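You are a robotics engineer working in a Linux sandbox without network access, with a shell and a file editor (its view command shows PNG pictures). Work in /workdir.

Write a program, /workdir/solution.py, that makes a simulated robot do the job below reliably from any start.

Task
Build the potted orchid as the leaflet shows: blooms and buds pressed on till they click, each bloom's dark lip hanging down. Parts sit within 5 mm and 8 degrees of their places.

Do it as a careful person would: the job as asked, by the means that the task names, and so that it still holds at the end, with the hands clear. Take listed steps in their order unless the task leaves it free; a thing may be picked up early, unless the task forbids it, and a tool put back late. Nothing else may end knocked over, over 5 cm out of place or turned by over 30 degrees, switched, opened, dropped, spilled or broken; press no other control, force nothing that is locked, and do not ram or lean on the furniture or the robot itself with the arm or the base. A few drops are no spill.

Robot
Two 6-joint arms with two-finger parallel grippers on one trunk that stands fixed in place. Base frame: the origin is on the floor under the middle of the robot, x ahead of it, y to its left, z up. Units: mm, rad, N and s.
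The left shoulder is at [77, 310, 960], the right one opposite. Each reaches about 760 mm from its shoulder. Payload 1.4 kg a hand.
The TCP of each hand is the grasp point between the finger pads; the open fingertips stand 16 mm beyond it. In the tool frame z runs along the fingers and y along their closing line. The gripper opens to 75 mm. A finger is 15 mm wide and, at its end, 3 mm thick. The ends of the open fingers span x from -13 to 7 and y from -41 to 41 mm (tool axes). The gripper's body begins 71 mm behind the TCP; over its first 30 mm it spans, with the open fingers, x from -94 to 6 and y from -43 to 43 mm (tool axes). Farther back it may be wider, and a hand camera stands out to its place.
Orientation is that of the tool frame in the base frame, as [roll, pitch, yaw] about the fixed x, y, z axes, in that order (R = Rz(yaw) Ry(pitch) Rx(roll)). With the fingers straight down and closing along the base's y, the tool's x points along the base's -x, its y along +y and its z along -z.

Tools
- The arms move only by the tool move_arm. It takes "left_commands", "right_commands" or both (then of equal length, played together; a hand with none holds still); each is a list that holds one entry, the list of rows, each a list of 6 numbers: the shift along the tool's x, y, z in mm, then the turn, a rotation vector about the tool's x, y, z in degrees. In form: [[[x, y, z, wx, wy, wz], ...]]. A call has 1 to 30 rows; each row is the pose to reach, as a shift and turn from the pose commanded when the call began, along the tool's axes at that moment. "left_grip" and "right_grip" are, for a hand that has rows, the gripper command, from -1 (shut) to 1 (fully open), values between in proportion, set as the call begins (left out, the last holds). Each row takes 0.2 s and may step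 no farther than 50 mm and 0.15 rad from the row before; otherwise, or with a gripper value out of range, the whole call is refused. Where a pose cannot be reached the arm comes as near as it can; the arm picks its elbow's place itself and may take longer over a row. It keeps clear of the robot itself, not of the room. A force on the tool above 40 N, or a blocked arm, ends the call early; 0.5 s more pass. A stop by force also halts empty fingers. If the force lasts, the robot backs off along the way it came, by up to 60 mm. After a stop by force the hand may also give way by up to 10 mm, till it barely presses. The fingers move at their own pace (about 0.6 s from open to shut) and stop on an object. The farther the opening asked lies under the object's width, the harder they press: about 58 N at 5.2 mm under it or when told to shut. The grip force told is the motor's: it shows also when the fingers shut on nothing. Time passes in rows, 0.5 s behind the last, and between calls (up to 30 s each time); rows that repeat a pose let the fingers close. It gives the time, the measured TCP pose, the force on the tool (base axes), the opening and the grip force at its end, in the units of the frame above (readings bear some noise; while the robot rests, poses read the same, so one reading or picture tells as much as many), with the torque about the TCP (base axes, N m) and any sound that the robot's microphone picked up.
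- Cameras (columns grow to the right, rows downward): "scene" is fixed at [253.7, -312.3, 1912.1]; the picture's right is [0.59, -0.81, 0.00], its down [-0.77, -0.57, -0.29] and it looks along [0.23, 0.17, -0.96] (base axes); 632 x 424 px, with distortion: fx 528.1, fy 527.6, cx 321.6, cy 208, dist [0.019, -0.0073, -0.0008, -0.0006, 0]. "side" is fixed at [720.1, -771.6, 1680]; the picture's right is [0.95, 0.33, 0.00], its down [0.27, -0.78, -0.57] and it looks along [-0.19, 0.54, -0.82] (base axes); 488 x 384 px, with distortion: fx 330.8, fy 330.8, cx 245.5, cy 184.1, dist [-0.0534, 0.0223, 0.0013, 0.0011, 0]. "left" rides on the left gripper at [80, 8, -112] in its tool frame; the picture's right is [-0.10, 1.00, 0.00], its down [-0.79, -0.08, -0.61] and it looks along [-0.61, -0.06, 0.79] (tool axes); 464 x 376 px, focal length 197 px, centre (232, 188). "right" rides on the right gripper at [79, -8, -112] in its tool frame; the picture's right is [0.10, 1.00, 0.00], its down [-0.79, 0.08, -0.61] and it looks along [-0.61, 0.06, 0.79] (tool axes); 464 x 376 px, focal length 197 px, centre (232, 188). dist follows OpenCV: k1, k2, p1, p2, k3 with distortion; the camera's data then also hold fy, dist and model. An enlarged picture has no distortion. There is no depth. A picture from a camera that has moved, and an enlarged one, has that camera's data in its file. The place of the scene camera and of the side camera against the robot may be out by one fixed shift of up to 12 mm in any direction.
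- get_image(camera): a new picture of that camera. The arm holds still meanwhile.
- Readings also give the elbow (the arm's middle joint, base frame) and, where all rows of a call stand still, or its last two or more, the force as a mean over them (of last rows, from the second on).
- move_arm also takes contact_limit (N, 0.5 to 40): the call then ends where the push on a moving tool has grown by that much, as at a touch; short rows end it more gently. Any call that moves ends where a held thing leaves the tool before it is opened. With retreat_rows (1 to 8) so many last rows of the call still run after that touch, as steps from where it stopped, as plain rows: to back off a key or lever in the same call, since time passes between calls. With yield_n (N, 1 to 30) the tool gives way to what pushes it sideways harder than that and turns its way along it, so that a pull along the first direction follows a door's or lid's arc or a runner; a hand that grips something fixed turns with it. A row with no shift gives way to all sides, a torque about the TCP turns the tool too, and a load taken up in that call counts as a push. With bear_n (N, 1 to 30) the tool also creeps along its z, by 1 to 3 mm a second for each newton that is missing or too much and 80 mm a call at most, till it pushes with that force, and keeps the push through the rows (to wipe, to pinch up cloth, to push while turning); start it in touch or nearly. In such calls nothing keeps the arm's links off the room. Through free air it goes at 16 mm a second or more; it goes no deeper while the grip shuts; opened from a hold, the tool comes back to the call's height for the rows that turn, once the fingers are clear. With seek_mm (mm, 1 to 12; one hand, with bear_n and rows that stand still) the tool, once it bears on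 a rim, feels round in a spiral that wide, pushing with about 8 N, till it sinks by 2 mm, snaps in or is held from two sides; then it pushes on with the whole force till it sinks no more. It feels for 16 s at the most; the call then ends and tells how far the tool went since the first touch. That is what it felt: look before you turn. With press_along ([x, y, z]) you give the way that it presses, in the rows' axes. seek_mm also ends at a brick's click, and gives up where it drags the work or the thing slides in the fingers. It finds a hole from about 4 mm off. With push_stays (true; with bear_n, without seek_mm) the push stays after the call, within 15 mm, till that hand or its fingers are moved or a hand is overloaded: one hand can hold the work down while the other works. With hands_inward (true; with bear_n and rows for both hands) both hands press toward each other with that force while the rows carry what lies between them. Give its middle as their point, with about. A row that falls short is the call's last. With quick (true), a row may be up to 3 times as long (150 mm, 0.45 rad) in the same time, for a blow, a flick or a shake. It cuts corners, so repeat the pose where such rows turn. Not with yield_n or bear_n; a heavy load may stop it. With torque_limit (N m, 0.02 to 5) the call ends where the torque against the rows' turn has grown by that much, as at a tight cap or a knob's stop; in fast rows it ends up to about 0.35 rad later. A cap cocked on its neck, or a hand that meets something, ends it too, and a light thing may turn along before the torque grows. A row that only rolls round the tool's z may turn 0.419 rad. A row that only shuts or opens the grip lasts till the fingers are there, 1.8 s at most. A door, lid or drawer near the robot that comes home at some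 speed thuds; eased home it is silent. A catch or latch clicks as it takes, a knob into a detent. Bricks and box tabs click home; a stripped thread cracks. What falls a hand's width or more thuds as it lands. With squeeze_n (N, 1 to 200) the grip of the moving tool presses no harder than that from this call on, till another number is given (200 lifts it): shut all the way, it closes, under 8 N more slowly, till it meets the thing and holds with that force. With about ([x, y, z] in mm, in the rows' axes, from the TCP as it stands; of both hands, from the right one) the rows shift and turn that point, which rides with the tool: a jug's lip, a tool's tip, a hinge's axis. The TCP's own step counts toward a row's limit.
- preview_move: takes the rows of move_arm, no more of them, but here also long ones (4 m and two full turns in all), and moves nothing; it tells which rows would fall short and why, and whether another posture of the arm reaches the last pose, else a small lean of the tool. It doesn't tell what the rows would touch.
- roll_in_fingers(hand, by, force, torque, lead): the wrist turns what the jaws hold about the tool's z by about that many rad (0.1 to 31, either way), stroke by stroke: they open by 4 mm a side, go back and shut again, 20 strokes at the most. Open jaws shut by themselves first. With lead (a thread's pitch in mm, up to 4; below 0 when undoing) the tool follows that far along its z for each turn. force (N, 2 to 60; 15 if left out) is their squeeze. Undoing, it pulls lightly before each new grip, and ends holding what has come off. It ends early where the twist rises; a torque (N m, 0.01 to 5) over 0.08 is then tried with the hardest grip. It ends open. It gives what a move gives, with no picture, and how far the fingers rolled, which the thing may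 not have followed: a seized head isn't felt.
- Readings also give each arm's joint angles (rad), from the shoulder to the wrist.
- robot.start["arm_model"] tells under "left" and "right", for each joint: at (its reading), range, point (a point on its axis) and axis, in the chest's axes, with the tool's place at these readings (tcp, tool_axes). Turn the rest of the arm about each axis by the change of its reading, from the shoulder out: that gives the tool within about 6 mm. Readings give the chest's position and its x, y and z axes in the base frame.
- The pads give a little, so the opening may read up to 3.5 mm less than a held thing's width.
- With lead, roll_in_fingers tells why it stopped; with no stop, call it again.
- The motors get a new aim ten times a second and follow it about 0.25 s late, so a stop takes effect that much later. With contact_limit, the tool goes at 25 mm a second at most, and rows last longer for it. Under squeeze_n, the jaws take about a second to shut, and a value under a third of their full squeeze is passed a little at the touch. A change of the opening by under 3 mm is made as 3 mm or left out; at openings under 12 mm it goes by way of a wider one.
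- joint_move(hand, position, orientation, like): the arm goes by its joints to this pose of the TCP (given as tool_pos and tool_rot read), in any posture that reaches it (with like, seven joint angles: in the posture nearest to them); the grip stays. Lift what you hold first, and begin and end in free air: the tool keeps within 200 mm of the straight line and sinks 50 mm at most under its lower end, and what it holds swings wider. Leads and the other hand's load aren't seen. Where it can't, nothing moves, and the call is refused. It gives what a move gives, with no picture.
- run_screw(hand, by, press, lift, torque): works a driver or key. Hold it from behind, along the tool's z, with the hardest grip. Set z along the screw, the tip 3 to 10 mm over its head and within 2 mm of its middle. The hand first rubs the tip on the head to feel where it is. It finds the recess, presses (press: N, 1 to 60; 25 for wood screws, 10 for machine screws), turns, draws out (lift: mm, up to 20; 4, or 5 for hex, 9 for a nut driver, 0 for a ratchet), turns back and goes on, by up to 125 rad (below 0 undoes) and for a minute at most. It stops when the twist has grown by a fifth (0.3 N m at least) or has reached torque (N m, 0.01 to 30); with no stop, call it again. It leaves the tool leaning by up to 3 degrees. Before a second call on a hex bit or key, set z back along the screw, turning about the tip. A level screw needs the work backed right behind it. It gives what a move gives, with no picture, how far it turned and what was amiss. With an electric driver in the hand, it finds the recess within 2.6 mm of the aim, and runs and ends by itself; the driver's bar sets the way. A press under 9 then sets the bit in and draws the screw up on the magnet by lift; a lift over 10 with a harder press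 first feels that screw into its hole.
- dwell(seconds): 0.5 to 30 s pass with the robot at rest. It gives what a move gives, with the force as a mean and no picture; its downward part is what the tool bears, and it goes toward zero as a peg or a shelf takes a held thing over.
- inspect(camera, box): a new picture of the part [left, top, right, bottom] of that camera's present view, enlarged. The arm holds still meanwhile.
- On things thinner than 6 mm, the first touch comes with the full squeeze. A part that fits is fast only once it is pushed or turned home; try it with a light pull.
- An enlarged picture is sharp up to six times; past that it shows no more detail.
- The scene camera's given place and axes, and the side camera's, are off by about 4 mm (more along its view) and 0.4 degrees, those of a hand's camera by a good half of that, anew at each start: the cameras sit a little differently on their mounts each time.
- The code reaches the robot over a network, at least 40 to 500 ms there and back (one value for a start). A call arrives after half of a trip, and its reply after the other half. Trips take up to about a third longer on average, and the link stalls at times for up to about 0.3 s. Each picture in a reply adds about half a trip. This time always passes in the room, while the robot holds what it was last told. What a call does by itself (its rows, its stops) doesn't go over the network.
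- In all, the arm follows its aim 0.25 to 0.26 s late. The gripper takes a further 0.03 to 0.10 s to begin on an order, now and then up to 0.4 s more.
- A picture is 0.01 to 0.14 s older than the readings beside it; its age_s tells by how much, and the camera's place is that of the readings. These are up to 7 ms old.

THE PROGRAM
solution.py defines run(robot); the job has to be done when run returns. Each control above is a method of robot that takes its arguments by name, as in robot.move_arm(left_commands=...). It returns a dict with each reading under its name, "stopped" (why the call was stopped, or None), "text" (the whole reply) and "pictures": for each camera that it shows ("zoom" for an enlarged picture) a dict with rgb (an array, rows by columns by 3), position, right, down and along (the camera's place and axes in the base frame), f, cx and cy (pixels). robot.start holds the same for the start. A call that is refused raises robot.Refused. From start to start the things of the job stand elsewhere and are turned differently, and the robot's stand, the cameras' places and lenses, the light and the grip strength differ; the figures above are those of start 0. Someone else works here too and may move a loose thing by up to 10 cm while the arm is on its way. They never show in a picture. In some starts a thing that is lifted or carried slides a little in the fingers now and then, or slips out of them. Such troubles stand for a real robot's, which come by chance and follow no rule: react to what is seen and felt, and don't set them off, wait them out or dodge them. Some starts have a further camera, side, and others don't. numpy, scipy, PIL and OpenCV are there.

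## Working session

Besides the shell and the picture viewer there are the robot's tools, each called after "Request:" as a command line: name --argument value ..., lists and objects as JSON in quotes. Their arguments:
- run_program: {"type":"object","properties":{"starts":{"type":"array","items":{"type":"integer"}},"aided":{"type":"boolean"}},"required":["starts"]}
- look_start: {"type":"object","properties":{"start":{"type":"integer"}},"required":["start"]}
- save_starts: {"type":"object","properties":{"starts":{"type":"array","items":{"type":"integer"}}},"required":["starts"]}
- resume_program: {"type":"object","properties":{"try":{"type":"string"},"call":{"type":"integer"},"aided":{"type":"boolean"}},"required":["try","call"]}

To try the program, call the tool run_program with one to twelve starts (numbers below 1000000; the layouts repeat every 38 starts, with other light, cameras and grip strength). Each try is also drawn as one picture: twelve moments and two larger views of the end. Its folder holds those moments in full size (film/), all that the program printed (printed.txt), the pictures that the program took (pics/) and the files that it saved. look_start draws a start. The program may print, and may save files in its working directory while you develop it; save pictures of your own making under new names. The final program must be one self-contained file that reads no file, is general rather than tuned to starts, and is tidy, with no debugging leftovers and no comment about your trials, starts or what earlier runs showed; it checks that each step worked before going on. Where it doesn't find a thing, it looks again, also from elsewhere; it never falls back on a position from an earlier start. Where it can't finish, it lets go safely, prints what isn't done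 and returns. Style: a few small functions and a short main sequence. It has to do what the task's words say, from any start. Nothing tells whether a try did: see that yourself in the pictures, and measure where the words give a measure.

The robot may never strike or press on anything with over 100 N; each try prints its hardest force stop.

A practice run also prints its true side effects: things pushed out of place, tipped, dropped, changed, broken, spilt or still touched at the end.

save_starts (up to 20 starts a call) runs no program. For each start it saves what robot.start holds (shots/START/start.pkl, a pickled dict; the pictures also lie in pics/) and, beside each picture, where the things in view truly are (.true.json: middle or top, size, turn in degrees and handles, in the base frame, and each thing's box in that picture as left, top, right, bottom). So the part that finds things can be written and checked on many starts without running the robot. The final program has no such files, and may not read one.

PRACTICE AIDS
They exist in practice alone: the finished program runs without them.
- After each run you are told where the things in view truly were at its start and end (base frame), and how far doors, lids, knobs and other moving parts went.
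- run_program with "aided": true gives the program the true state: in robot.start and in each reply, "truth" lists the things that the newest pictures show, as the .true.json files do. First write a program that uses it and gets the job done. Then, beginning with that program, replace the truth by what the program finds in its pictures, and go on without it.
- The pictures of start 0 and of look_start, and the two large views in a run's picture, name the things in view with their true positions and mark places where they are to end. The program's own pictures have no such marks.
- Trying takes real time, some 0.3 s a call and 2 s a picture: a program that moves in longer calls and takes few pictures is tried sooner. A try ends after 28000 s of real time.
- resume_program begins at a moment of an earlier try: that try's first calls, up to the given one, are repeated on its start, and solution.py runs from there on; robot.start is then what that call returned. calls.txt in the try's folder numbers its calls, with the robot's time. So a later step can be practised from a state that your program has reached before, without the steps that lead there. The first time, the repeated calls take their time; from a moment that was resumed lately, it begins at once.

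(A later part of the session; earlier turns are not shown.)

```bash
cd /workdir; cat dev/src/h_plan.py dev/src/i_look.py
```

```text
# ---------------------------------------------------------------- where the parts belong

class Seat:
    """A part's pose in the part that takes it. It goes in by depth against that part's z; the hand may leave it short by slack."""

    def __init__(self, kind, base, T, depth, slack):
        self.kind, self.base, self.T, self.depth, self.slack = kind, base, T, depth, slack
        self.variants = np.array([T @ turn(Z, roll) for roll in range(0, 360, 20 if kind == "bud" else 360)])

    def offset(self, thing, base):
        """How far a thing is out of this seat: across (mm), along (mm) and in angle (degrees)."""
        T = inv(base.T) @ thing.T
        miss = T[:3, 3] - self.T[:3, 3]
        return np.hypot(*miss[:2]), miss[2], angle(T[:3, 2], Z) if self.kind == "bud" else gap(T, self.T)[1]


def leaflet_steps():
    """The seats in the leaflet's order: long leaves, short leaves, then each spike with its blooms and its bud."""
    seats = [Seat(kind, "pot", turn(Z, heading) @ shift(out, 0, SOIL - LEAF_DEPTH), LEAF_DEPTH, 2)
             for kind, heading, out in (("long leaf", 90, 34), ("long leaf", -90, 34), ("short leaf", 0, 28), ("short leaf", 180, 28))]
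    for spike, y in ("tall spike", 14), ("short spike", -14):
        seats.append(Seat(spike, "pot", frame(-X, -Y, (0, y, SOIL - SPIKE_DEPTH)), SPIKE_DEPTH, 2))
        seats += [Seat("bloom" if root else "bud", spike, shift(x, y, COLLAR), PEG_TIP - COLLAR, 4.2) for x, y, root in PEGS[spike]]
    return seats


LEAF_DEPTH, SPIKE_DEPTH = 22.0, 35.0
SEATS = leaflet_steps()


def finished_plant(T):
    """The pot at T and all parts as they will sit in it."""
    parts = [Thing("pot", T)]
    for seat in SEATS:
        parts.append(Thing(seat.kind, seat.T, next(part for part in parts if part.kind == seat.base)))
    return parts


# ---------------------------------------------------------------- choosing grasps and places

BACK_OFF = 40.0  # mm from which the fingers come straight to a grasp
LIFT = 35.0 * Z
HOVER = 20.0  # mm short of its hole at which a part is first looked at
PINCH_ROOM = 18.0  # mm by which the fingers open wider than what they pinch
WEAK = 2.6  # the cost from which a grasp will do for carrying, but not for pushing a part home
POT_ROOM = 14.0  # mm kept free beside the pot's way


def grip_sites(kind):
    """Where the fingers can hold a thing: middle, closing direction, width, and how much less it is liked."""
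    if kind == "bloom":
        return [((0, 0, 13.5), (np.cos(a), np.sin(a), 0), 44.5, 0) for a in np.radians(range(0, 180, 10))]
    if kind == "bud":
        rolled = [(np.sin(a), np.cos(a), 0) for a in np.radians([0, 15, -15, 30, -30])]
        return [((0, 0, z), y, width, cost + abs(y[0])) for y in rolled for z, width, cost in ((17, 15.4, 0), (7, 10, 0.3))]
    if "leaf" in kind:
        rib, normal, half = BLADES[kind]
        return ([((x, 0, z), Y, 14, -x / 8) for x in (0, -2) for z in (33, 30, 27)] + [((0, 0, z), X, 5, 0.3) for z in (31, 28)]
                + [(rib[i], Y, 2 * half[i], WEAK) for i in (5, 6, 7)]
                + [(rib[i] + Y * side * (half[i] - 8), normal[i], 2.5, WEAK + i / 20) for i in (3, 5, 7) for side in (1, -1)])
    stem, sites = STEMS[kind], [((0, 39, 0), X, 10, 0.5)]
    for i in range(8, 130, 8):
        across = np.cross(unit(stem[i + 1] - stem[i - 1]), Z)
        sites += [(stem[i], across * np.cos(a) + Z * np.sin(a), 6, abs(i - 45) / 60 + abs(a)) for a in np.radians([0, 20, -20, 40, -40])]
    return sites + [((x, y, 2), (np.cos(a), np.sin(a), 0), 9.5, np.hypot(x, y) / 150)
                    for x, y, _ in PEGS[kind] for a in np.radians(range(0, 180, 15))]


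def between_pads(points, spare=1.5):
    """The opening at which the fingers meet some points (tool frame), if they come a little off."""
    x, y, z = points.T
    low, high, inner = (np.interp(spare - z, -FINGER[:, 0], FINGER[:, i]) for i in (1, 2, 3))
    return 2 * (np.abs(y) - inner)[(z < FINGER[0, 0] + spare) & (x > low - spare) & (x < high + spare)].max(initial=0)


class Grasps:
    """Tool poses in a thing's frame that hold it, with the fingers' width, their opening before and after, and a cost."""

    def __init__(self, kind):
        rows = [(frame(y, X if abs(y[0]) < 0.9 else Z, c) @ turn(Z, a) @ turn(X, flip) @ shift(-1.5, 0, -depth), w, cost + (depth > 8) * 0.3)
                for c, y, w, cost in grip_sites(kind) for a in range(0, 360, 6) for flip in (90, -90) for depth in (11.5, 7)]
        T, width, cost = (np.array(v) for v in zip(*rows))
        tree, keep = cKDTree(MODELS[kind].skin(1.2)), np.flatnonzero((np.abs(T[:, 2, 2]) > 0.45) | (kind not in STEMS))
        for back, wider, least in (0, 1, -0.6), (0, 15, 2.5), (12, 15, 2.5), (25, 15, 2.5):
            parts = np.array_split(keep, len(keep) // 1000 + 1)
            keep = np.concatenate([k[gap_to(tree, carry(T[k] @ shift(z=-back), hand_balls(width[k] + wider)), 3).min(1) > least] for k in parts])
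        if "leaf" in kind:
            keep = [k for k in keep if cost[k] >= WEAK or between_pads(apply(inv(T[k]), tree.data)) < width[k] + 0.8]
        self.T, self.width, self.cost = T[keep], width[keep], cost[keep]
        self.opening, self.release = self.width + 15, np.maximum(self.width + 9, 14)
        if kind == "bloom":
            self.cost += np.arccos(-self.T[:, 2, 2].clip(-1, 1))


grasps_of = functools.lru_cache(None)(Grasps)


class Station:
    """Poses, any of which will do, at which a hand takes or leaves a thing; the way out from there, and the obstacles."""

    def __init__(self, poses, away, space, firm=False):
        self.poses, self.away, self.space, self.firm = np.reshape(poses, (-1, 4, 4)), away, space, firm

    def crowding(self, arm, poses, openings):
        """For tool poses there: a cost for lack of room, infinite where the hand can't come and go."""
        cost, left = np.zeros(len(poses)), np.arange(len(poses))
        for out, back, least in (0, 0, -2.6), (0, BACK_OFF, 4), (1, 0, 2), (0, 4, 0), (0, 18, 1.5), (0.5, 0, 1):
            if len(left) and (self.away.any() or not out):
                room = self.space.room(arm, shift(*out * self.away) @ poses[left] @ shift(z=-back), openings[left], enough=least + 4)
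                cost[left] += np.where(room > least, (least + 4 - room) / 8, np.inf)
                left = left[room > least]
        return cost


def seat_station(table, seat, plant):
    """Where a hand leaves a part in its seat, on a plant built so far."""
    base, short = next(part for part in plant if part.kind == seat.base), seat.slack / 2
    return Station(base.T @ shift(z=short) @ seat.variants, base.T[:3, 2] * (seat.depth - short + HOVER), Space(table, plant), True)


def strain(arm, poses):
    """For tool poses: a cost for being near the end of the arm's reach, infinite beyond, or near where it had a setback."""
    qs, margin = arm.kin.inverse(poses)
    cost = 6 * np.maximum(0.3 - margin, 0) + sum(1.5 * np.maximum(1 - travel(qs, q) / 300, 0) for q in arm.setbacks)
    return np.where(margin > 0.05, cost, np.inf).reshape(poses.shape[:-2])


def rank(arm, cost, stops, wanted=1):
    """Costs of options that each take the hand to some stops (station, tool poses, openings), the cheapest few at least."""
    cost = cost + sum(strain(arm, poses) for _, poses, _ in stops)
    order, total = np.argsort(cost, kind="stable")[:np.isfinite(cost).sum()], np.full(len(cost), np.inf)
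    for i in range(0, len(order), 100):
        part = order[i:i + 100]
        if (total < cost[part[0]] + 0.4).sum() >= wanted:
            break
        total[part] = cost[part]
        for station, poses, openings in stops:
            part = part[np.isfinite(total[part])]
            total[part] += station.crowding(arm, poses[part], np.broadcast_to(openings, len(cost))[part])
    return total


def rank_grasps(arm, kind, start=None, goal=None, wanted=1):
    """For each grasp, the cost of taking a thing at one station and of leaving it at another; either may be left out."""
    grasps, n = grasps_of(kind), len(goal.poses) if goal else 1
    k = np.tile(np.arange(len(grasps.T)), n)
    stops = [(start, start.poses @ grasps.T[k], grasps.opening[k])] if start else []
    stops += [(goal, (goal.poses[:, None] @ grasps.T).reshape(-1, 4, 4), grasps.release[k])] if goal else []
    cost = np.where((grasps.cost >= WEAK) & bool(goal and goal.firm), np.inf, grasps.cost)
    return rank(arm, cost[k], stops, wanted).reshape(n, -1).min(0)


def cheapest(arms, costs):
    """Cost, arm and number of the best option, given a function that tells an arm's costs."""
    options = [(np.r_[costs(arm), np.inf], arm) for arm in arms]
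    return min(((cost.min(), arm, cost.argmin()) for cost, arm in options), key=lambda option: option[0])


def best_grasp(cell, thing, goal, arms=None):
    start = Station(thing.T, LIFT * thing.loose, cell.space(without=[thing]))
    return cheapest(arms or cell.arms, lambda arm: rank_grasps(arm, thing.kind, start, goal))


def best_pose(cell, poses, cost, opening, space):
    """The arm and the one of some tool poses that suit best."""
    cost, arm, k = cheapest(cell.arms, lambda arm: rank(arm, cost, [(Station(poses, 0 * Z, space), poses, opening)]))
    if np.isinf(cost):
        raise Trouble("no hand gets to where it should press")
    return arm, poses[k]


def resting_places(cell, thing, shunned, rng):
    """Poses in which a thing could be laid down clear of all else, of the boards and of some shunned points."""
    others = [t for t in cell.things if t is not thing and t.kind not in ("pad", "leaflet")]
    tree = cKDTree(np.concatenate([t.skin for t in others] + [shunned])[:, :2])
    paper = cKDTree(cell.all("leaflet")[0].skin)
    up, low, high = LAID[thing.kind], cell.table[0] + 40, (700, cell.table[1, 1] - 40)
    poses = np.array([shift(*rng.uniform(low, high), 0) @ level(up, rng.uniform(0, 360)) @ shift(*-thing.model.middle) for _ in range(6000)])
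    points = apply(poses, thing.model.skin(9))
    points[..., 2] += TABLE - points[..., 2].min()
    free = inside(cell.table, points).min(1) > 25
    if "spike" not in thing.kind:
        free &= ground(cell.things, points, 6).max(1) == ground(cell.things, points, -6).min(1)
    free[free] = tree.query(points[free][..., :2], distance_upper_bound=20)[0].min(1) > 18
    free[free] = paper.query(points[free], distance_upper_bound=50)[0].min(1) > 45
    return np.array([settle(thing.kind, T, cell.things) for T in poses[free][:1200]]).reshape(-1, 4, 4)


def handiness(arm, places, kind, costs, rng):
    """For resting poses of one tilt: how well an arm gets there with some of the grasps that have a finite cost (0: not at all)."""
    grasps, which = grasps_of(kind), np.flatnonzero(np.isfinite(costs))
    balls = carry(places[0] @ grasps.T[which], hand_balls(grasps.opening[which]))
    which = which[(balls[..., 2] - balls[..., 3]).min(1, initial=FAR) > apply(places[0], MODELS[kind].vertices)[:, 2].min() + 0.5]
    if not len(which):
        return np.zeros(len(places))
    which = which[np.argsort(costs[which] + rng.exponential(0.7, len(which)))[:70]]
    return np.exp(-costs[which] - 2 * strain(arm, places[:, None] @ grasps.T[which])).sum(1)


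def find_stopover(cell, thing, goal, shunned=np.zeros((0, 3)), future=()):
    """A station to lay a thing down at, from which it can go on to a goal, or at least is easier to take. future: parts to come."""
    rng, kind = np.random.default_rng(cell.stopovers), thing.kind
    cell.stopovers += 1
    places = resting_places(cell, thing, np.concatenate([shunned] + [part.skin for part in future]), rng)
    if not len(places):
        raise Trouble(f"there is no room to lay down a {kind}")
    now, later = cell.space(without=[thing]), cell.space(without=[thing], more=future)
    start = Station(thing.T, LIFT, now)
    there = sum(handiness(arm, places, kind, rank_grasps(arm, kind, start, wanted=300), rng) for arm in cell.arms)
    for aim in goal, None:
        costs = [rank_grasps(arm, kind, goal=aim, wanted=300) if aim else grasps_of(kind).cost for arm in cell.arms]
        score = np.minimum(there, 0.3) * np.sqrt(sum(handiness(arm, places, kind, cost, rng) for arm, cost in zip(cell.arms, costs)))
        for T in places[np.argsort(-score)[:min(15, (score > 0).sum())]]:
            stopover, onward = Station(T, LIFT, now), Station(T, LIFT, later)
            if all(cheapest(cell.arms, lambda arm: rank_grasps(arm, kind, a, b))[0] < np.inf for a, b in ((start, stopover), (onward, aim))):
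                return stopover
    raise Trouble(f"no hand gets hold of a {kind}")


@functools.lru_cache(None)
def pinch_poses(kind):
    """Tool poses, in the frame of a bloom or bud on its peg, with a finger before it and one behind the peg; their costs and span."""
    top = MODELS[kind].vertices[:, 2].max() + 2
    rows = [(shift(z=top / 2 - 3.5) @ turn(Z, heading) @ turn(X, 90 + tilt) @ turn(Z, roll) @ shift(z=tilt / 20 - 11) @ turn(Z, flip) @ shift(-1.5),
             tilt / 12 + abs(roll) / 10) for heading in range(0, 360, 5) for tilt in (0, 7, 14) for roll in (0, -7, 7) for flip in (0, 180)]
    return *(np.array(v) for v in zip(*rows)), top + 7


def clear_pinches(table, kind, T, rest):
    """The pinches of a part seated at T that keep the hand off the rest of the plant, and their costs."""
    poses, cost, span = pinch_poses(kind)
    poses, space = T @ poses, Space(table, rest)
    keep = np.flatnonzero(poses[:, 2, 2] < 0.2)
    for wider, back, least in (3, 0, -1), (PINCH_ROOM, 0, 1.5), (PINCH_ROOM, 16, 1.5), (PINCH_ROOM, 32, 2):
        keep = keep[space.clearance(carry(poses[keep] @ shift(z=-back), hand_balls(span + wider)), 3, False) > least] if len(keep) else keep
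    return poses[keep], cost[keep]


def pot_path(start, end):
    """Poses on the pot's way to its place; the last stretch goes straight toward the robot."""
    before = shift(np.clip(start[0, 3] - end[0, 3], 0, 25)) @ end
    legs = [(A, B, int(max(np.array(gap(A, B)) / (5, 3))) + 1) for A, B in ((start, before), (before, end))]
    return np.array([between(A, B, (i + 1) / n) for A, B, n in legs for i in range(n)])


def pot_track(start, end):
    """Points that the pot's sides sweep over on its way."""
    sides = [apply(turn(Z, a), box([50.5], np.linspace(-50.5, 50.5, 15), [0])) for a in range(0, 360, 90)]
    return apply(pot_path(start, end), np.concatenate(sides)).reshape(-1, 3)


def in_track(thing, track):
    return cKDTree(track[:, :2]).query(apply(thing.T, thing.model.skin(5))[:, :2], distance_upper_bound=POT_ROOM)[0].min() < POT_ROOM


def choose_pot_place(cell):
    """Where the pot can be dragged to so that the arms reach to pinch every peg, with few things in the way."""
    plant = finished_plant(shift(z=TABLE))
    pegs = [clear_pinches(cell.table, part.kind, part.T, plant[:i]) for i, part in enumerate(plant) if part.kind in ("bloom", "bud")]
    nearest = max([apply(rack.T, rack.model.vertices)[:, 0].max() for rack in cell.all("rack")] + [cell.table[0, 0] + 120]) + 58
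    near = [t for t in cell.things if t.loose and np.linalg.norm(t.middle - cell.pot.middle) < 300 + t.model.radius]

    @functools.lru_cache(None)
    def reach(x, y, yaw):
        T = shift(x, y) @ turn(Z, yaw)
        return min(max((arm.kin.inverse(T @ poses)[1] - 0.03 * cost).max() for arm in cell.arms) for poses, cost in pegs)

    def merit(x, y, yaw):
        track = pot_track(cell.pot.T, shift(x, y, TABLE) @ turn(Z, yaw))
        if (ground(cell.things, track, 4) > TABLE).any():
            return -1
        effort = sum(0.02 + 0.04 * ("spike" in t.kind) for t in near if in_track(t, track)) + abs(y - cell.pot.T[1, 3]) / 1e4 + abs(yaw) / 1e3
        return min(reach(x, y, yaw - 2.5), reach(x, y, yaw + 2.5), 0.2) - effort

    x, y, yaw = max(box(max(nearest, 430) + np.arange(0, 80, 18), range(-90, 50, 15), range(-10, 11, 5)), key=lambda place: merit(*place))
    return shift(x, y, TABLE) @ turn(Z, yaw)


# ---------------------------------------------------------------- looking closely

SURE, SEEN = 0.7, 0.42  # shares of a thing's outline that a picture has to bear out
STAND_OFF = 70.0


def coarse(view, factor):
    small = copy.copy(view)
    size = (view.shape[1] // factor, view.shape[0] // factor)
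    whole = np.s_[:size[1] * factor, :size[0] * factor]
    small.rgb = cv2.resize(view.rgb[whole], size, interpolation=cv2.INTER_AREA)
    small.depth = cv2.resize(view.depth[whole], size, interpolation=cv2.INTER_NEAREST)
    small.f, small.centre, small.shape = view.f / factor, (view.centre + 0.5) / factor - 0.5, size[::-1]
    small.maps, small.blur = {}, 0.5
    return small


def refine(estimates):
    """Fit from coarse to fine."""
    sharp = [e.views for e in estimates]
    for e in estimates:
        e.views = [coarse(view, int(np.clip(round(view.scale(apply(e.T, e.model.middle)) / 1.6), 1, 6))) for view in e.views]
    fit(estimates, (10, 7, 4))
    moved = [view.camera for view in estimates[0].views]
    for e, views in zip(estimates, sharp):
        e.views = views
    return fit(estimates, (8, 5, 4, 3), moved)


def other_guesses(cell, view, thing):
    """Poses worth trying for a thing that isn't quite where it was expected."""
    if isinstance(thing.parent, Arm):
        pads = thing.parent.T @ shift(z=9)
        return [slide(view, thing.model, pads @ turn(Y, pivot) @ inv(pads) @ thing.T, 18) for pivot in (0, -15, 15, -32, 32)]
    T = slide(view, thing.model, thing.T, 25)
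    if not thing.loose:
        return [T]
    slid = apply(T, thing.model.middle)
    resting = guesses(view, [thing.kind], thing.middle, 30)[:4] if thing.kind not in STEMS else []
    return ([shift(*view.at_height(view.project(slid), thing.middle[2]) - slid) @ T]
            + [along_sight(view, kind, U, cell.things) for _, kind, U in resting])


def locate(cell, things, views):
    """Set the poses of things, bases first, from some views; tell whether they show the last of them."""
    found = refine(cell.estimates(things, views))
    if min(e.share for e in found) < SURE:
        starts = []
        for thing, first in zip(things, found):
            poses = other_guesses(cell, cell.masked(views[0], thing), thing) if first.share < SURE else []
            others = [refine(cell.estimates([thing], views, [T]))[0] for T in poses]
            starts.append(max([first] + others, key=lambda e: e.share + 0.08 * (e is first)))
        if starts != found:
            found = refine(cell.estimates(things, views, [e.T for e in starts]))
    for thing, e in zip(things, found):
        if e.share > SEEN:
            thing.T = e.T
    return found[-1].share > SEEN


def look(cell, arms, things, point, radius):
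    """Locate things near a point as the first arm has to reach them; a second camera tells how they lie to each other."""
    views = [cell.photo(arm, point, radius) for arm in arms]
    for view, doubt in zip(views, (0.2, 2)):
        view.doubt = view.doubt * doubt
    return locate(cell, things, views)


def examine(cell, arm, thing, P):
    """Locate a loose thing from aside and then from short of the tool pose P."""
    space, last = cell.space(), P @ shift(-8, 0, -STAND_OFF)
    focus = apply(P, 9 * Z) if thing.kind in STEMS else thing.middle
    qs, sights = cell.viewpoints(arm, focus, (15, 0, 110), space)
    if not len(qs):
        raise Trouble(f"the {arm.side} camera can't get near a {thing.kind}")
    if space.room(arm, last[None], arm.width)[0] > 10:
        end, sight = arm.joints(last), unit(focus - (last @ arm.mount)[:3, 3])
    else:
        k = (travel(qs, arm.joints(P)) + 1000 * (sights[:, 2] > -0.6)).argmin()
        end, sight = qs[k], sights[k]
    cost = 0.3 * travel(qs, arm.q) + travel(qs, end) + 3000 * np.maximum(sights @ sight - 0.83, 0) + 2000 * np.maximum(sights[:, 2] + 0.6, 0)
    views = []
    for q in qs[cost.argmin()], end:
        cell.go(arm, q)
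        views.insert(0, cell.photo(arm, focus, min(thing.model.radius + 18, 85)))
    if not locate(cell, [thing], views):
        cell.forget(thing)
        raise Trouble(f"a {thing.kind} isn't where it was")


def visible(eyes, points, balls):
    """The share of the points that each eye sees past the balls."""
    rays = eyes[:, None] - points
    offsets = balls[:, :3] - points[:, None]
    along = np.einsum("epk,pbk->epb", unit(rays), offsets)
    blocked = (along > 6) & (along < np.linalg.norm(rays, axis=2)[..., None]) & (np.sum(offsets ** 2, 2) - along ** 2 < (balls[:, 3] + 1) ** 2)
    return 1 - blocked.any(2).mean(1)


def watch(cell, arm, points, axis, slant):
    """Bring a camera to where it sees some points past the other hand, at about that cosine to an axis. Tell if it got there."""
    worker, focus = cell.other(arm), points.mean(0)
    near = [t for t in cell.plant if np.linalg.norm(t.middle - focus) < t.model.radius + 80]
    balls = np.concatenate([worker.balls(worker.q)[0]] + [thing_balls(t.model, t.T, 2.5) for t in near])
    space, options = cell.around(arm), []
    for ahead in (90, 170, 280):
        qs, sights = cell.viewpoints(arm, focus, (15, 0, ahead), space, 20)
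        steep, alike = np.abs(sights @ axis), np.abs(sights @ unit(focus - worker.eye[:3, 3]))
        askew = 1 - (unit(sights - np.outer(sights @ axis, axis)) @ worker.T[:3, 1]) ** 2
        options += zip(ahead / 250 + 3 * (steep - slant) ** 2 + alike ** 4 + askew ** 2 * bool(worker.held) + travel(qs, arm.q) / 1500, qs)
    options = sorted(options, key=lambda option: option[0])[:240]
    if not options:
        return False
    cost, qs = (np.array(v) for v in zip(*options))
    eyes = (arm.kin.chain(qs)[0] @ arm.mount)[:, :3, 3]
    cost += 4 - 4 * np.concatenate([visible(part, points, balls) for part in np.array_split(eyes, len(eyes) // 30 + 1)])
    for q in qs[np.argsort(cost)[:12:5]]:
        with contextlib.suppress(Trouble):
            cell.go(arm, q, yields=False)
            return True
    return False


def search(cell):
    """Fold the arms back and find anew what lies on the table. What isn't seen is taken to lie where it was."""
    unseen = None
    for which in range(len(PARKS)):
        for arm in cell.arms:
            cell.park(arm, which)
        if unseen is None:
            unseen = [t for t in cell.things if t.loose or t.kind == "pot" and not cell.seated]
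            cell.things = [t for t in cell.things if t not in unseen]
        cell.survey()
        if all(len(cell.all(kind)) == n for kind, n in COUNTS.items() if not unseen or kind not in FIXTURES):
            break
    for thing in unseen:
        alike = cell.all(thing.kind)
        if len(alike) < COUNTS[thing.kind] and all(np.linalg.norm(t.middle - thing.middle) > 30 for t in alike):
            cell.things.append(thing)


def sweep(cell, kind):
    """Look over the table with the hands' cameras, from the pot outward, until loose things of a kind turn up."""
    spots = box(cell.table[0, 0] + np.array([80, 250, 420]), np.linspace(cell.table[0, 1] + 90, cell.table[1, 1] - 90, 7), [TABLE])
    for spot in spots[np.argsort(np.linalg.norm(spots - cell.pot.middle, axis=1))]:
        arm = cell.arms[int(spot[1] < 0)]
        qs, sights = cell.viewpoints(arm, spot, (70, 0, 230), cell.space(), 30)
        if len(qs):
            cell.go(arm, qs[(sights[:, 2] + travel(qs, arm.q) / 5000).argmin()])
            find_things(cell.photo(arm, spot, 130), cell.things, cell.table)
        found = [t for t in cell.all(kind) if t.loose]
        if found:
            return found
    raise Trouble(f"no {kind} is left on the table")
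```

```bash
cd /workdir; cat dev/src/j_hand.py dev/src/k_main.py
```

```text
# ---------------------------------------------------------------- taking things and laying them down

GRIP_FORCES = {"bloom": 20, "bud": 25, "long leaf": 35, "short leaf": 35, "tall spike": 45, "short spike": 45}


def come_in(arm, P):
    """Bring the fingers from their back-off to the tool pose P."""
    arm.approach(P @ shift(z=-20), -12 * P[:3, 2], 1.3, 10 * Z, 3)
    arm.enter(P, P[:3, 2])


def grasp(cell, arm, thing, k):
    """Shut the fingers on a thing with one of its grasps."""
    grasps = grasps_of(thing.kind)
    P = thing.T @ grasps.T[k]
    arm.grip(grasps.opening[k])
    cell.go(arm, arm.joints(P @ shift(z=-BACK_OFF)))
    come_in(arm, P)
    arm.grip(0, GRIP_FORCES[thing.kind])
    if not -7 < arm.width - grasps.width[k] < 4:
        arm.grip(grasps.opening[k])
        arm.back_off(BACK_OFF)
        raise Trouble(f"the fingers missed a {thing.kind}")
    arm.take(thing)
    thing.local = shift(y=-apply(thing.local, apply(grasps.T[k], 9 * Z))[1]) @ thing.local


def check_hold(cell, arm):
    """See how the thing lies in the hand, or that it is gone."""
    thing = arm.held
    if not look(cell, [arm], [thing], apply(arm.T, 12 * Z), min(thing.model.radius + 18, 70)):
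        arm.let_go(arm.width + 15)
        cell.forget(thing)
        raise Trouble(f"a {thing.kind} isn't in the hand")


def pick_up(cell, thing, goal):
    """Lift a thing with a grasp that suits a goal. Return the arm, or None if a close look shows that there is no such grasp."""
    cost, arm, k = best_grasp(cell, thing, goal)
    if cost < np.inf:
        examine(cell, arm, thing, thing.T @ grasps_of(thing.kind).T[k])
        cost, arm, k = best_grasp(cell, thing, goal, [arm])
    if cost == np.inf:
        return None
    grasp(cell, arm, thing, k)
    arm.straight(shift(*LIFT) @ arm.aim, 5.0)
    check_hold(cell, arm)
    return arm


def release(cell, arm, base=None):
    """Open as far as there is room, and draw back."""
    openings = np.maximum(arm.width + np.array([20, 16, 11]), 14)
    room = cell.space().clearance(carry(np.tile(arm.T, (3, 1, 1)), hand_balls(openings)), 2, False)
    arm.let_go(openings[room.argmax()], base)
    arm.back_off(BACK_OFF)


def lay_down(cell, arm, T):
    """Lay the held thing down at a pose, or as near above it as the hand can go."""
    cell.go(arm, arm.joints(shift(*LIFT) @ T @ inv(arm.held.local)))
    check_hold(cell, arm)
    P = T @ inv(arm.held.local)
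    balls = carry(P[None], hand_balls(arm.width + 12))[0]
    sunk = (ground(cell.things, balls[:, :3]) + balls[:, 3] - balls[:, 2]).max()
    arm.enter(shift(z=max(sunk, 0) + 0.5) @ P, -Z)
    release(cell, arm)


def move_aside(cell, thing, goal, *limits):
    """Lay a thing down where it is easier to take on to a goal."""
    stopover = find_stopover(cell, thing, goal, *limits)
    arm = pick_up(cell, thing, stopover)
    if arm:
        lay_down(cell, arm, stopover.poses[0])


def fetch(cell, kind, goal):
    """Take a loose thing of a kind so that it can go to a goal, by way of stopovers if need be. Return the arm."""
    for _ in range(6):
        things = [t for t in cell.all(kind) if t.loose] or sweep(cell, kind)
        costs = [best_grasp(cell, t, goal)[0] + np.linalg.norm(t.middle - goal.poses[0, :3, 3]) / 600 for t in things]
        if min(costs) < np.inf:
            arm = pick_up(cell, things[np.argmin(costs)], goal)
            if arm:
                return arm
        else:
            move_aside(cell, min(things, key=lambda t: best_grasp(cell, t, None)[0]), goal)
    raise Trouble(f"no grasp takes a {kind} to its place")


# ---------------------------------------------------------------- moving the pot

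POT_GRIPS = [(shift(z=SOIL - 5) @ turn(Z, yaw) @ turn(Y, 180 - tilt) @ shift(-1, 0, -15), 53.5 if yaw % 180 else 65.5)
             for yaw in range(0, 360, 90) for tilt in range(-5, 46, 10)]  # fingertips in two opposite slots, and their opening


def clear_away(cell, place, track):
    """Move aside what lies in the pot's track, or without a track, what would be out of reach beside the plant."""
    plant = finished_plant(place)
    for thing in [t for t in cell.things if t.loose]:
        last = max(i for i, seat in enumerate(SEATS) if seat.kind == thing.kind)
        future = plant[:last + 1]
        for _ in range(3):
            later = Station(thing.T, LIFT, cell.space(without=[thing], more=future))
            if len(track):
                if not in_track(thing, track):
                    break
            elif cheapest(cell.arms, lambda arm: rank_grasps(arm, thing.kind, later))[0] < np.inf:
                break
            move_aside(cell, thing, seat_station(cell.table, SEATS[last], future), track, future)


def choose_pot_grip(cell, path):
    """The arm, grip and opening that take the pot farthest along a path, and that part of the path."""
    space, options = cell.space(without=[cell.pot]), []
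    for arm in cell.arms:
        for grip, opening in POT_GRIPS:
            poses = np.r_[[shift(z=30) @ cell.pot.T, cell.pot.T], path] @ grip
            margin = np.where(space.room(arm, poses, opening) > 8, arm.kin.inverse(poses)[1], 0)
            n = np.r_[margin > 0.08, False].argmin()
            options.append((n + margin[:n].min(initial=1), arm, grip, opening, path[:max(n - 2, 0)]))
    _, arm, grip, opening, stretch = max(options, key=lambda option: option[0])
    if not len(stretch):
        raise Trouble("no hand can move the pot")
    return arm, grip, opening, stretch


def sight_soil(cell, arms):
    if not look(cell, arms, [cell.pot], apply(cell.pot.T, SOIL * Z), 70):
        raise Trouble("the pot isn't where it was")


def drag_pot(cell, path):
    """Hook the fingertips into two slots, and slide the pot along a path as far as that grip allows."""
    pot = cell.pot
    arm, grip, opening, path = choose_pot_grip(cell, path)
    cell.park(cell.other(arm))
    arm.grip(opening)
    cell.go(arm, arm.joints(shift(z=28) @ pot.T @ grip))
    for height in 14, 9:
        sight_soil(cell, [arm])
        arm.approach(shift(z=height) @ pot.T @ grip, 10 * Z, 0.8, 15 * Z, 3)
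    try:
        arm.enter(pot.T @ grip, -Z)
        arm.grip(0, 40)
        if abs(arm.width - opening + 3.5) > 2.5:
            raise Trouble("the fingertips missed the pot's slots")
        held = inv(arm.T) @ pot.T
        arm.follow(arm.joints(shift(z=2) @ path @ inv(held)))
        for _ in range(5):
            pot.T = settle("pot", frame(Z, (arm.T @ held)[:3, 0], (arm.T @ held)[:3, 3]), [])
            sight_soil(cell, [arm])
            held, behind = inv(arm.T) @ pot.T, twist(inv(pot.T) @ path[-1]) * [1, 1, 0, 0, 0, 1]
            if np.hypot(*behind[:2]) < 3 and abs(behind[5]) < 0.025:
                break
            arm.straight(pot.T @ untwist(0.9 * behind) @ inv(pot.T) @ arm.aim, 3.0)
    finally:
        arm.straight(arm.T)
        arm.grip(opening)
        arm.straight(shift(z=35) @ arm.aim, 5.0)
    sight_soil(cell, [arm])


def place_pot(cell):
    """Bring the pot to where both hands can work on the whole plant."""
    place = choose_pot_place(cell)
    clear_away(cell, place, pot_track(cell.pot.T, place))
    for _ in range(5):
        if np.less(gap(cell.pot.T, place), (7, 3)).all():
            return
        drag_pot(cell, pot_path(cell.pot.T, place))
    raise Trouble("the pot doesn't get to its place")


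# ---------------------------------------------------------------- putting parts in

def mouth(seat, base):
    """The frame at which a part first meets its seat; z is the way out."""
    return base.T @ shift(*seat.T[:3, 3] + seat.depth * Z)


def watch_seat(cell, arm, seat):
    M = mouth(seat, cell.one(seat.base))
    heights, slant = ([4, 22], 0.6) if seat.base == "pot" else ([-6, 7], 0.1)
    return watch(cell, arm, apply(M, box([-4, 4], [-4, 4], heights)), M[:3, 2], slant)


def sight_seat(cell, arms, seat, thing):
    """Locate a part and what takes it; tell whether both are seen."""
    base = cell.one(seat.base)
    point = (mouth(seat, base)[:3, 3] + (thing.T[:3, 3] if seat.base == "pot" else thing.middle)) / 2
    return look(cell, arms, [base, thing], point + (12 * Z if seat.base == "pot" else 0), 75 if seat.base == "pot" else 48)


def choose_variant(cell, arm, seat):
    """The way round in which the held part goes into its seat most easily."""
    base, space = cell.one(seat.base), cell.space()
    poses = [base.T @ shift(z=height) @ seat.variants @ inv(arm.held.local) for height in (seat.slack, seat.depth + HOVER)]
    room = np.minimum(*[space.room(arm, T, arm.width + 11, enough=8) for T in poses])
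    merit = room - 2 * np.minimum(strain(arm, poses[0]), 2) - travel(arm.kin.inverse(poses[1])[0], arm.q) / 400
    if room[merit.argmax()] < -3:
        raise Trouble(f"the {seat.kind} lies badly in the hand")
    return seat.variants[merit.argmax()]


def trial_pose(base, variant, misses):
    """A part's seated pose; after misses, one that is a little aside, each time another way."""
    return base.T @ shift(*turn(Z, 137 * misses)[:3, 0] * min(0.4 * misses, 1.6)) @ variant


def work_in(cell, arms, seat, variant):
    """Work the held part into its seat by short pushes, looking after each. Where it catches, try again a little aside."""
    arm, thing, base, firm = arms[0], arms[0].held, cell.one(seat.base), seat.base == "pot"
    last, stuck, pushes, misses, hover = np.inf, 0, 0, 0, 5 if firm else 2
    for _ in range(30):
        if not sight_seat(cell, arms, seat, thing):
            raise Trouble(f"the {seat.kind} isn't seen at its seat")
        across, along, degrees = seat.offset(thing, base)
        stuck, last, inside_by = stuck + 1 if along > last - 0.7 else 0, along, seat.depth - along
        way, goal, to_tool = base.T[:3, 2], trial_pose(base, variant, misses), inv(thing.local)
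        astray = np.linalg.norm(np.cross(goal[:3, 3] - thing.T[:3, 3], way))
        if along < seat.slack and across < (5 if firm else 3) and degrees < 4.5 + stuck or inside_by > 15 and stuck > 2:
            return
        if firm and inside_by > 5.5 and across < 5:
            goal[:3, 3] = apply(thing.T, variant[2, :3] * inside_by / 2) - way * (inside_by / 2 + min(along + 3, 14))
            arm.wiggle(goal @ to_tool, -way, 1.2, min(3.0 * stuck + 2, 12))
        elif pushes < (5 if firm and inside_by > 1.5 else 3) and inside_by > -4 - hover and astray < (3 if pushes else 1.5 + 0.5 * firm) and degrees < 4 + pushes:
            step = 4.5 + (0 if firm else 1.5 * pushes) - min(inside_by, 0)
            force = min(4.0 * pushes, 12) if firm and inside_by > -0.7 else 0
            arm.wiggle(shift(*way * max(along - step, -1 - 2 * stuck)) @ goal @ to_tool, -way, 1.2 + 0.3 * pushes, force)
            pushes += 1
        else:
            misses, pushes, last = misses + (pushes > 0), 0, np.inf
            arm.approach(shift(*way * (seat.depth + hover)) @ trial_pose(base, variant, misses) @ to_tool, 10 * way, 0.7 + 0.6 * firm, thing.local[:3, 3], 3)
    raise Trouble(f"the {seat.kind} doesn't go in")


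def put_in(cell, arm, seat, engaged=False):
    """Take the held part to its seat, unless it is engaged there already; work it in while the other camera watches, and let go."""
    thing, base, helper = arm.held, cell.one(seat.base), cell.other(arm)
    variant = choose_variant(cell, arm, seat)
    if not engaged:
        cell.go(arm, arm.joints(base.T @ shift(z=seat.depth + HOVER) @ variant @ inv(thing.local)))
    arms = [arm, helper] if watch_seat(cell, helper, seat) else [arm]
    try:
        work_in(cell, arms, seat, variant)
    except Trouble:
        arm.straight(shift(*base.T[:3, 2] * max(seat.depth + HOVER - seat.offset(thing, base)[1], 0)) @ arm.aim)
        raise
    arm.relax()
    release(cell, arm, base)
    thing.local[:2, 3] = seat.T[:2, 3]
    cell.seated[seat] = thing
    return arms


def check_seat(cell, arms, seat):
    """How far a part is out of its seat (across, along, degrees), seen from where the cameras are or else from elsewhere."""
    thing = cell.seated[seat]
    for arm in None, *cell.arms:
        if arm is None or watch_seat(cell, arm, seat):
            if sight_seat(cell, [arm] if arm else arms, seat, thing):
                offset = seat.offset(thing, thing.parent)
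                if offset[0] < 5 and offset[1] < seat.depth:
                    return offset
    cell.forget(thing)
    raise Trouble(f"the {seat.kind} isn't in its seat")


def regrip(cell, seat):
    """Take hold of a part that sits askew or short, and work it in again."""
    thing = cell.seated[seat]
    cost, arm, k = best_grasp(cell, thing, None)
    if cost == np.inf:
        raise Trouble(f"no hand gets at the {seat.kind} in its seat")
    source = arm.source
    grasp(cell, arm, thing, k)
    arm.source = source
    del cell.seated[seat]
    return put_in(cell, arm, seat, engaged=True)


def pinch(cell, seat, effort):
    """Squeeze a bloom or bud onto its peg, harder and harder till it clicks. Return the arm, and whether the click was heard."""
    thing = cell.seated[seat]
    spike, opening = thing.parent, pinch_poses(seat.kind)[2] + PINCH_ROOM
    poses, cost = clear_pinches(cell.table, seat.kind, spike.T @ seat.T, [t for t in cell.plant if t is not thing])
    arm, P = best_pose(cell, poses, cost + effort * np.random.default_rng(effort).random(len(cost)), opening, cell.space())
    on_spike = inv(spike.T) @ P
    arm.grip(opening)
    cell.go(arm, arm.joints(P @ shift(z=-BACK_OFF)))
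    sight_seat(cell, [arm], seat, thing)
    come_in(arm, spike.T @ on_spike)
    arm.heard = ""
    for force in 34, 45, 58:
        if "snap" not in arm.heard:
            arm.grip(0, force)
    clicked = "snap" in arm.heard
    arm.grip(opening)
    arm.back_off(BACK_OFF)
    if clicked:
        thing.local = shift(z=-seat.offset(thing, spike)[1]) @ thing.local
    return [arm], clicked


# ---------------------------------------------------------------- the job

def prepare(cell):
    for arm in cell.arms:
        arm.follow(paced([arm.q, PARKS[0]]), 0.2)
    search(cell)


def build_step(cell, seat):
    """Put a part into its seat, and see to it till it is home and straight."""
    arms, clicked = cell.arms[:1], False
    if seat not in cell.seated:
        arms = put_in(cell, fetch(cell, seat.kind, seat_station(cell.table, seat, cell.plant)), seat)
    for effort in range(5):
        _, along, degrees = check_seat(cell, arms, seat)
        if degrees > 7.5 or along > 3.5 and seat.base == "pot":
            arms = regrip(cell, seat)
        elif seat.base != "pot" and not clicked and (effort < 2 or along > 1.2):
            arms, clicked = pinch(cell, seat, effort)
        else:
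            cell.done.add(seat)
            return
    raise Trouble(f"the {seat.kind} doesn't sit right")


def recover(cell):
    """After a step has gone wrong: put back what a hand still holds, and see where things are now."""
    for arm in cell.arms:
        if arm.held:
            with contextlib.suppress(Trouble):
                check_hold(cell, arm)
                lay_down(cell, arm, arm.source)
    search(cell)


def attempt(cell, step, *details, tries=4):
    """Do a step, starting it afresh and another way if it goes wrong. Tell whether it was done."""
    for arm in cell.arms:
        arm.setbacks = []
    for i in range(tries):
        try:
            if i or any(arm.held for arm in cell.arms):
                recover(cell)
            step(cell, *details)
            return True
        except (Trouble, cell.robot.Refused) as trouble:
            print(f"{step.__name__}: {trouble}")
            for arm in cell.arms:
                arm.setbacks.append(arm.q)
    return False


def make_room(cell):
    clear_away(cell, cell.pot.T, np.zeros((0, 3)))


def withdraw(cell):
    for arm in cell.arms:
        cell.park(arm)


def run(robot):
    cell = Cell(robot)
    prepare(cell)
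    if attempt(cell, calibrate):
        attempt(cell, place_pot)
        attempt(cell, make_room, tries=2)
        for seat in SEATS:
            if any(part.kind == seat.base for part in cell.plant):
                attempt(cell, build_step, seat)
    attempt(cell, withdraw)
    undone = [f"{seat.kind} on the {seat.base}" for seat in SEATS if seat not in cell.done]
    print("Not done: " + ", ".join(undone) if undone else "The orchid is built.")
```

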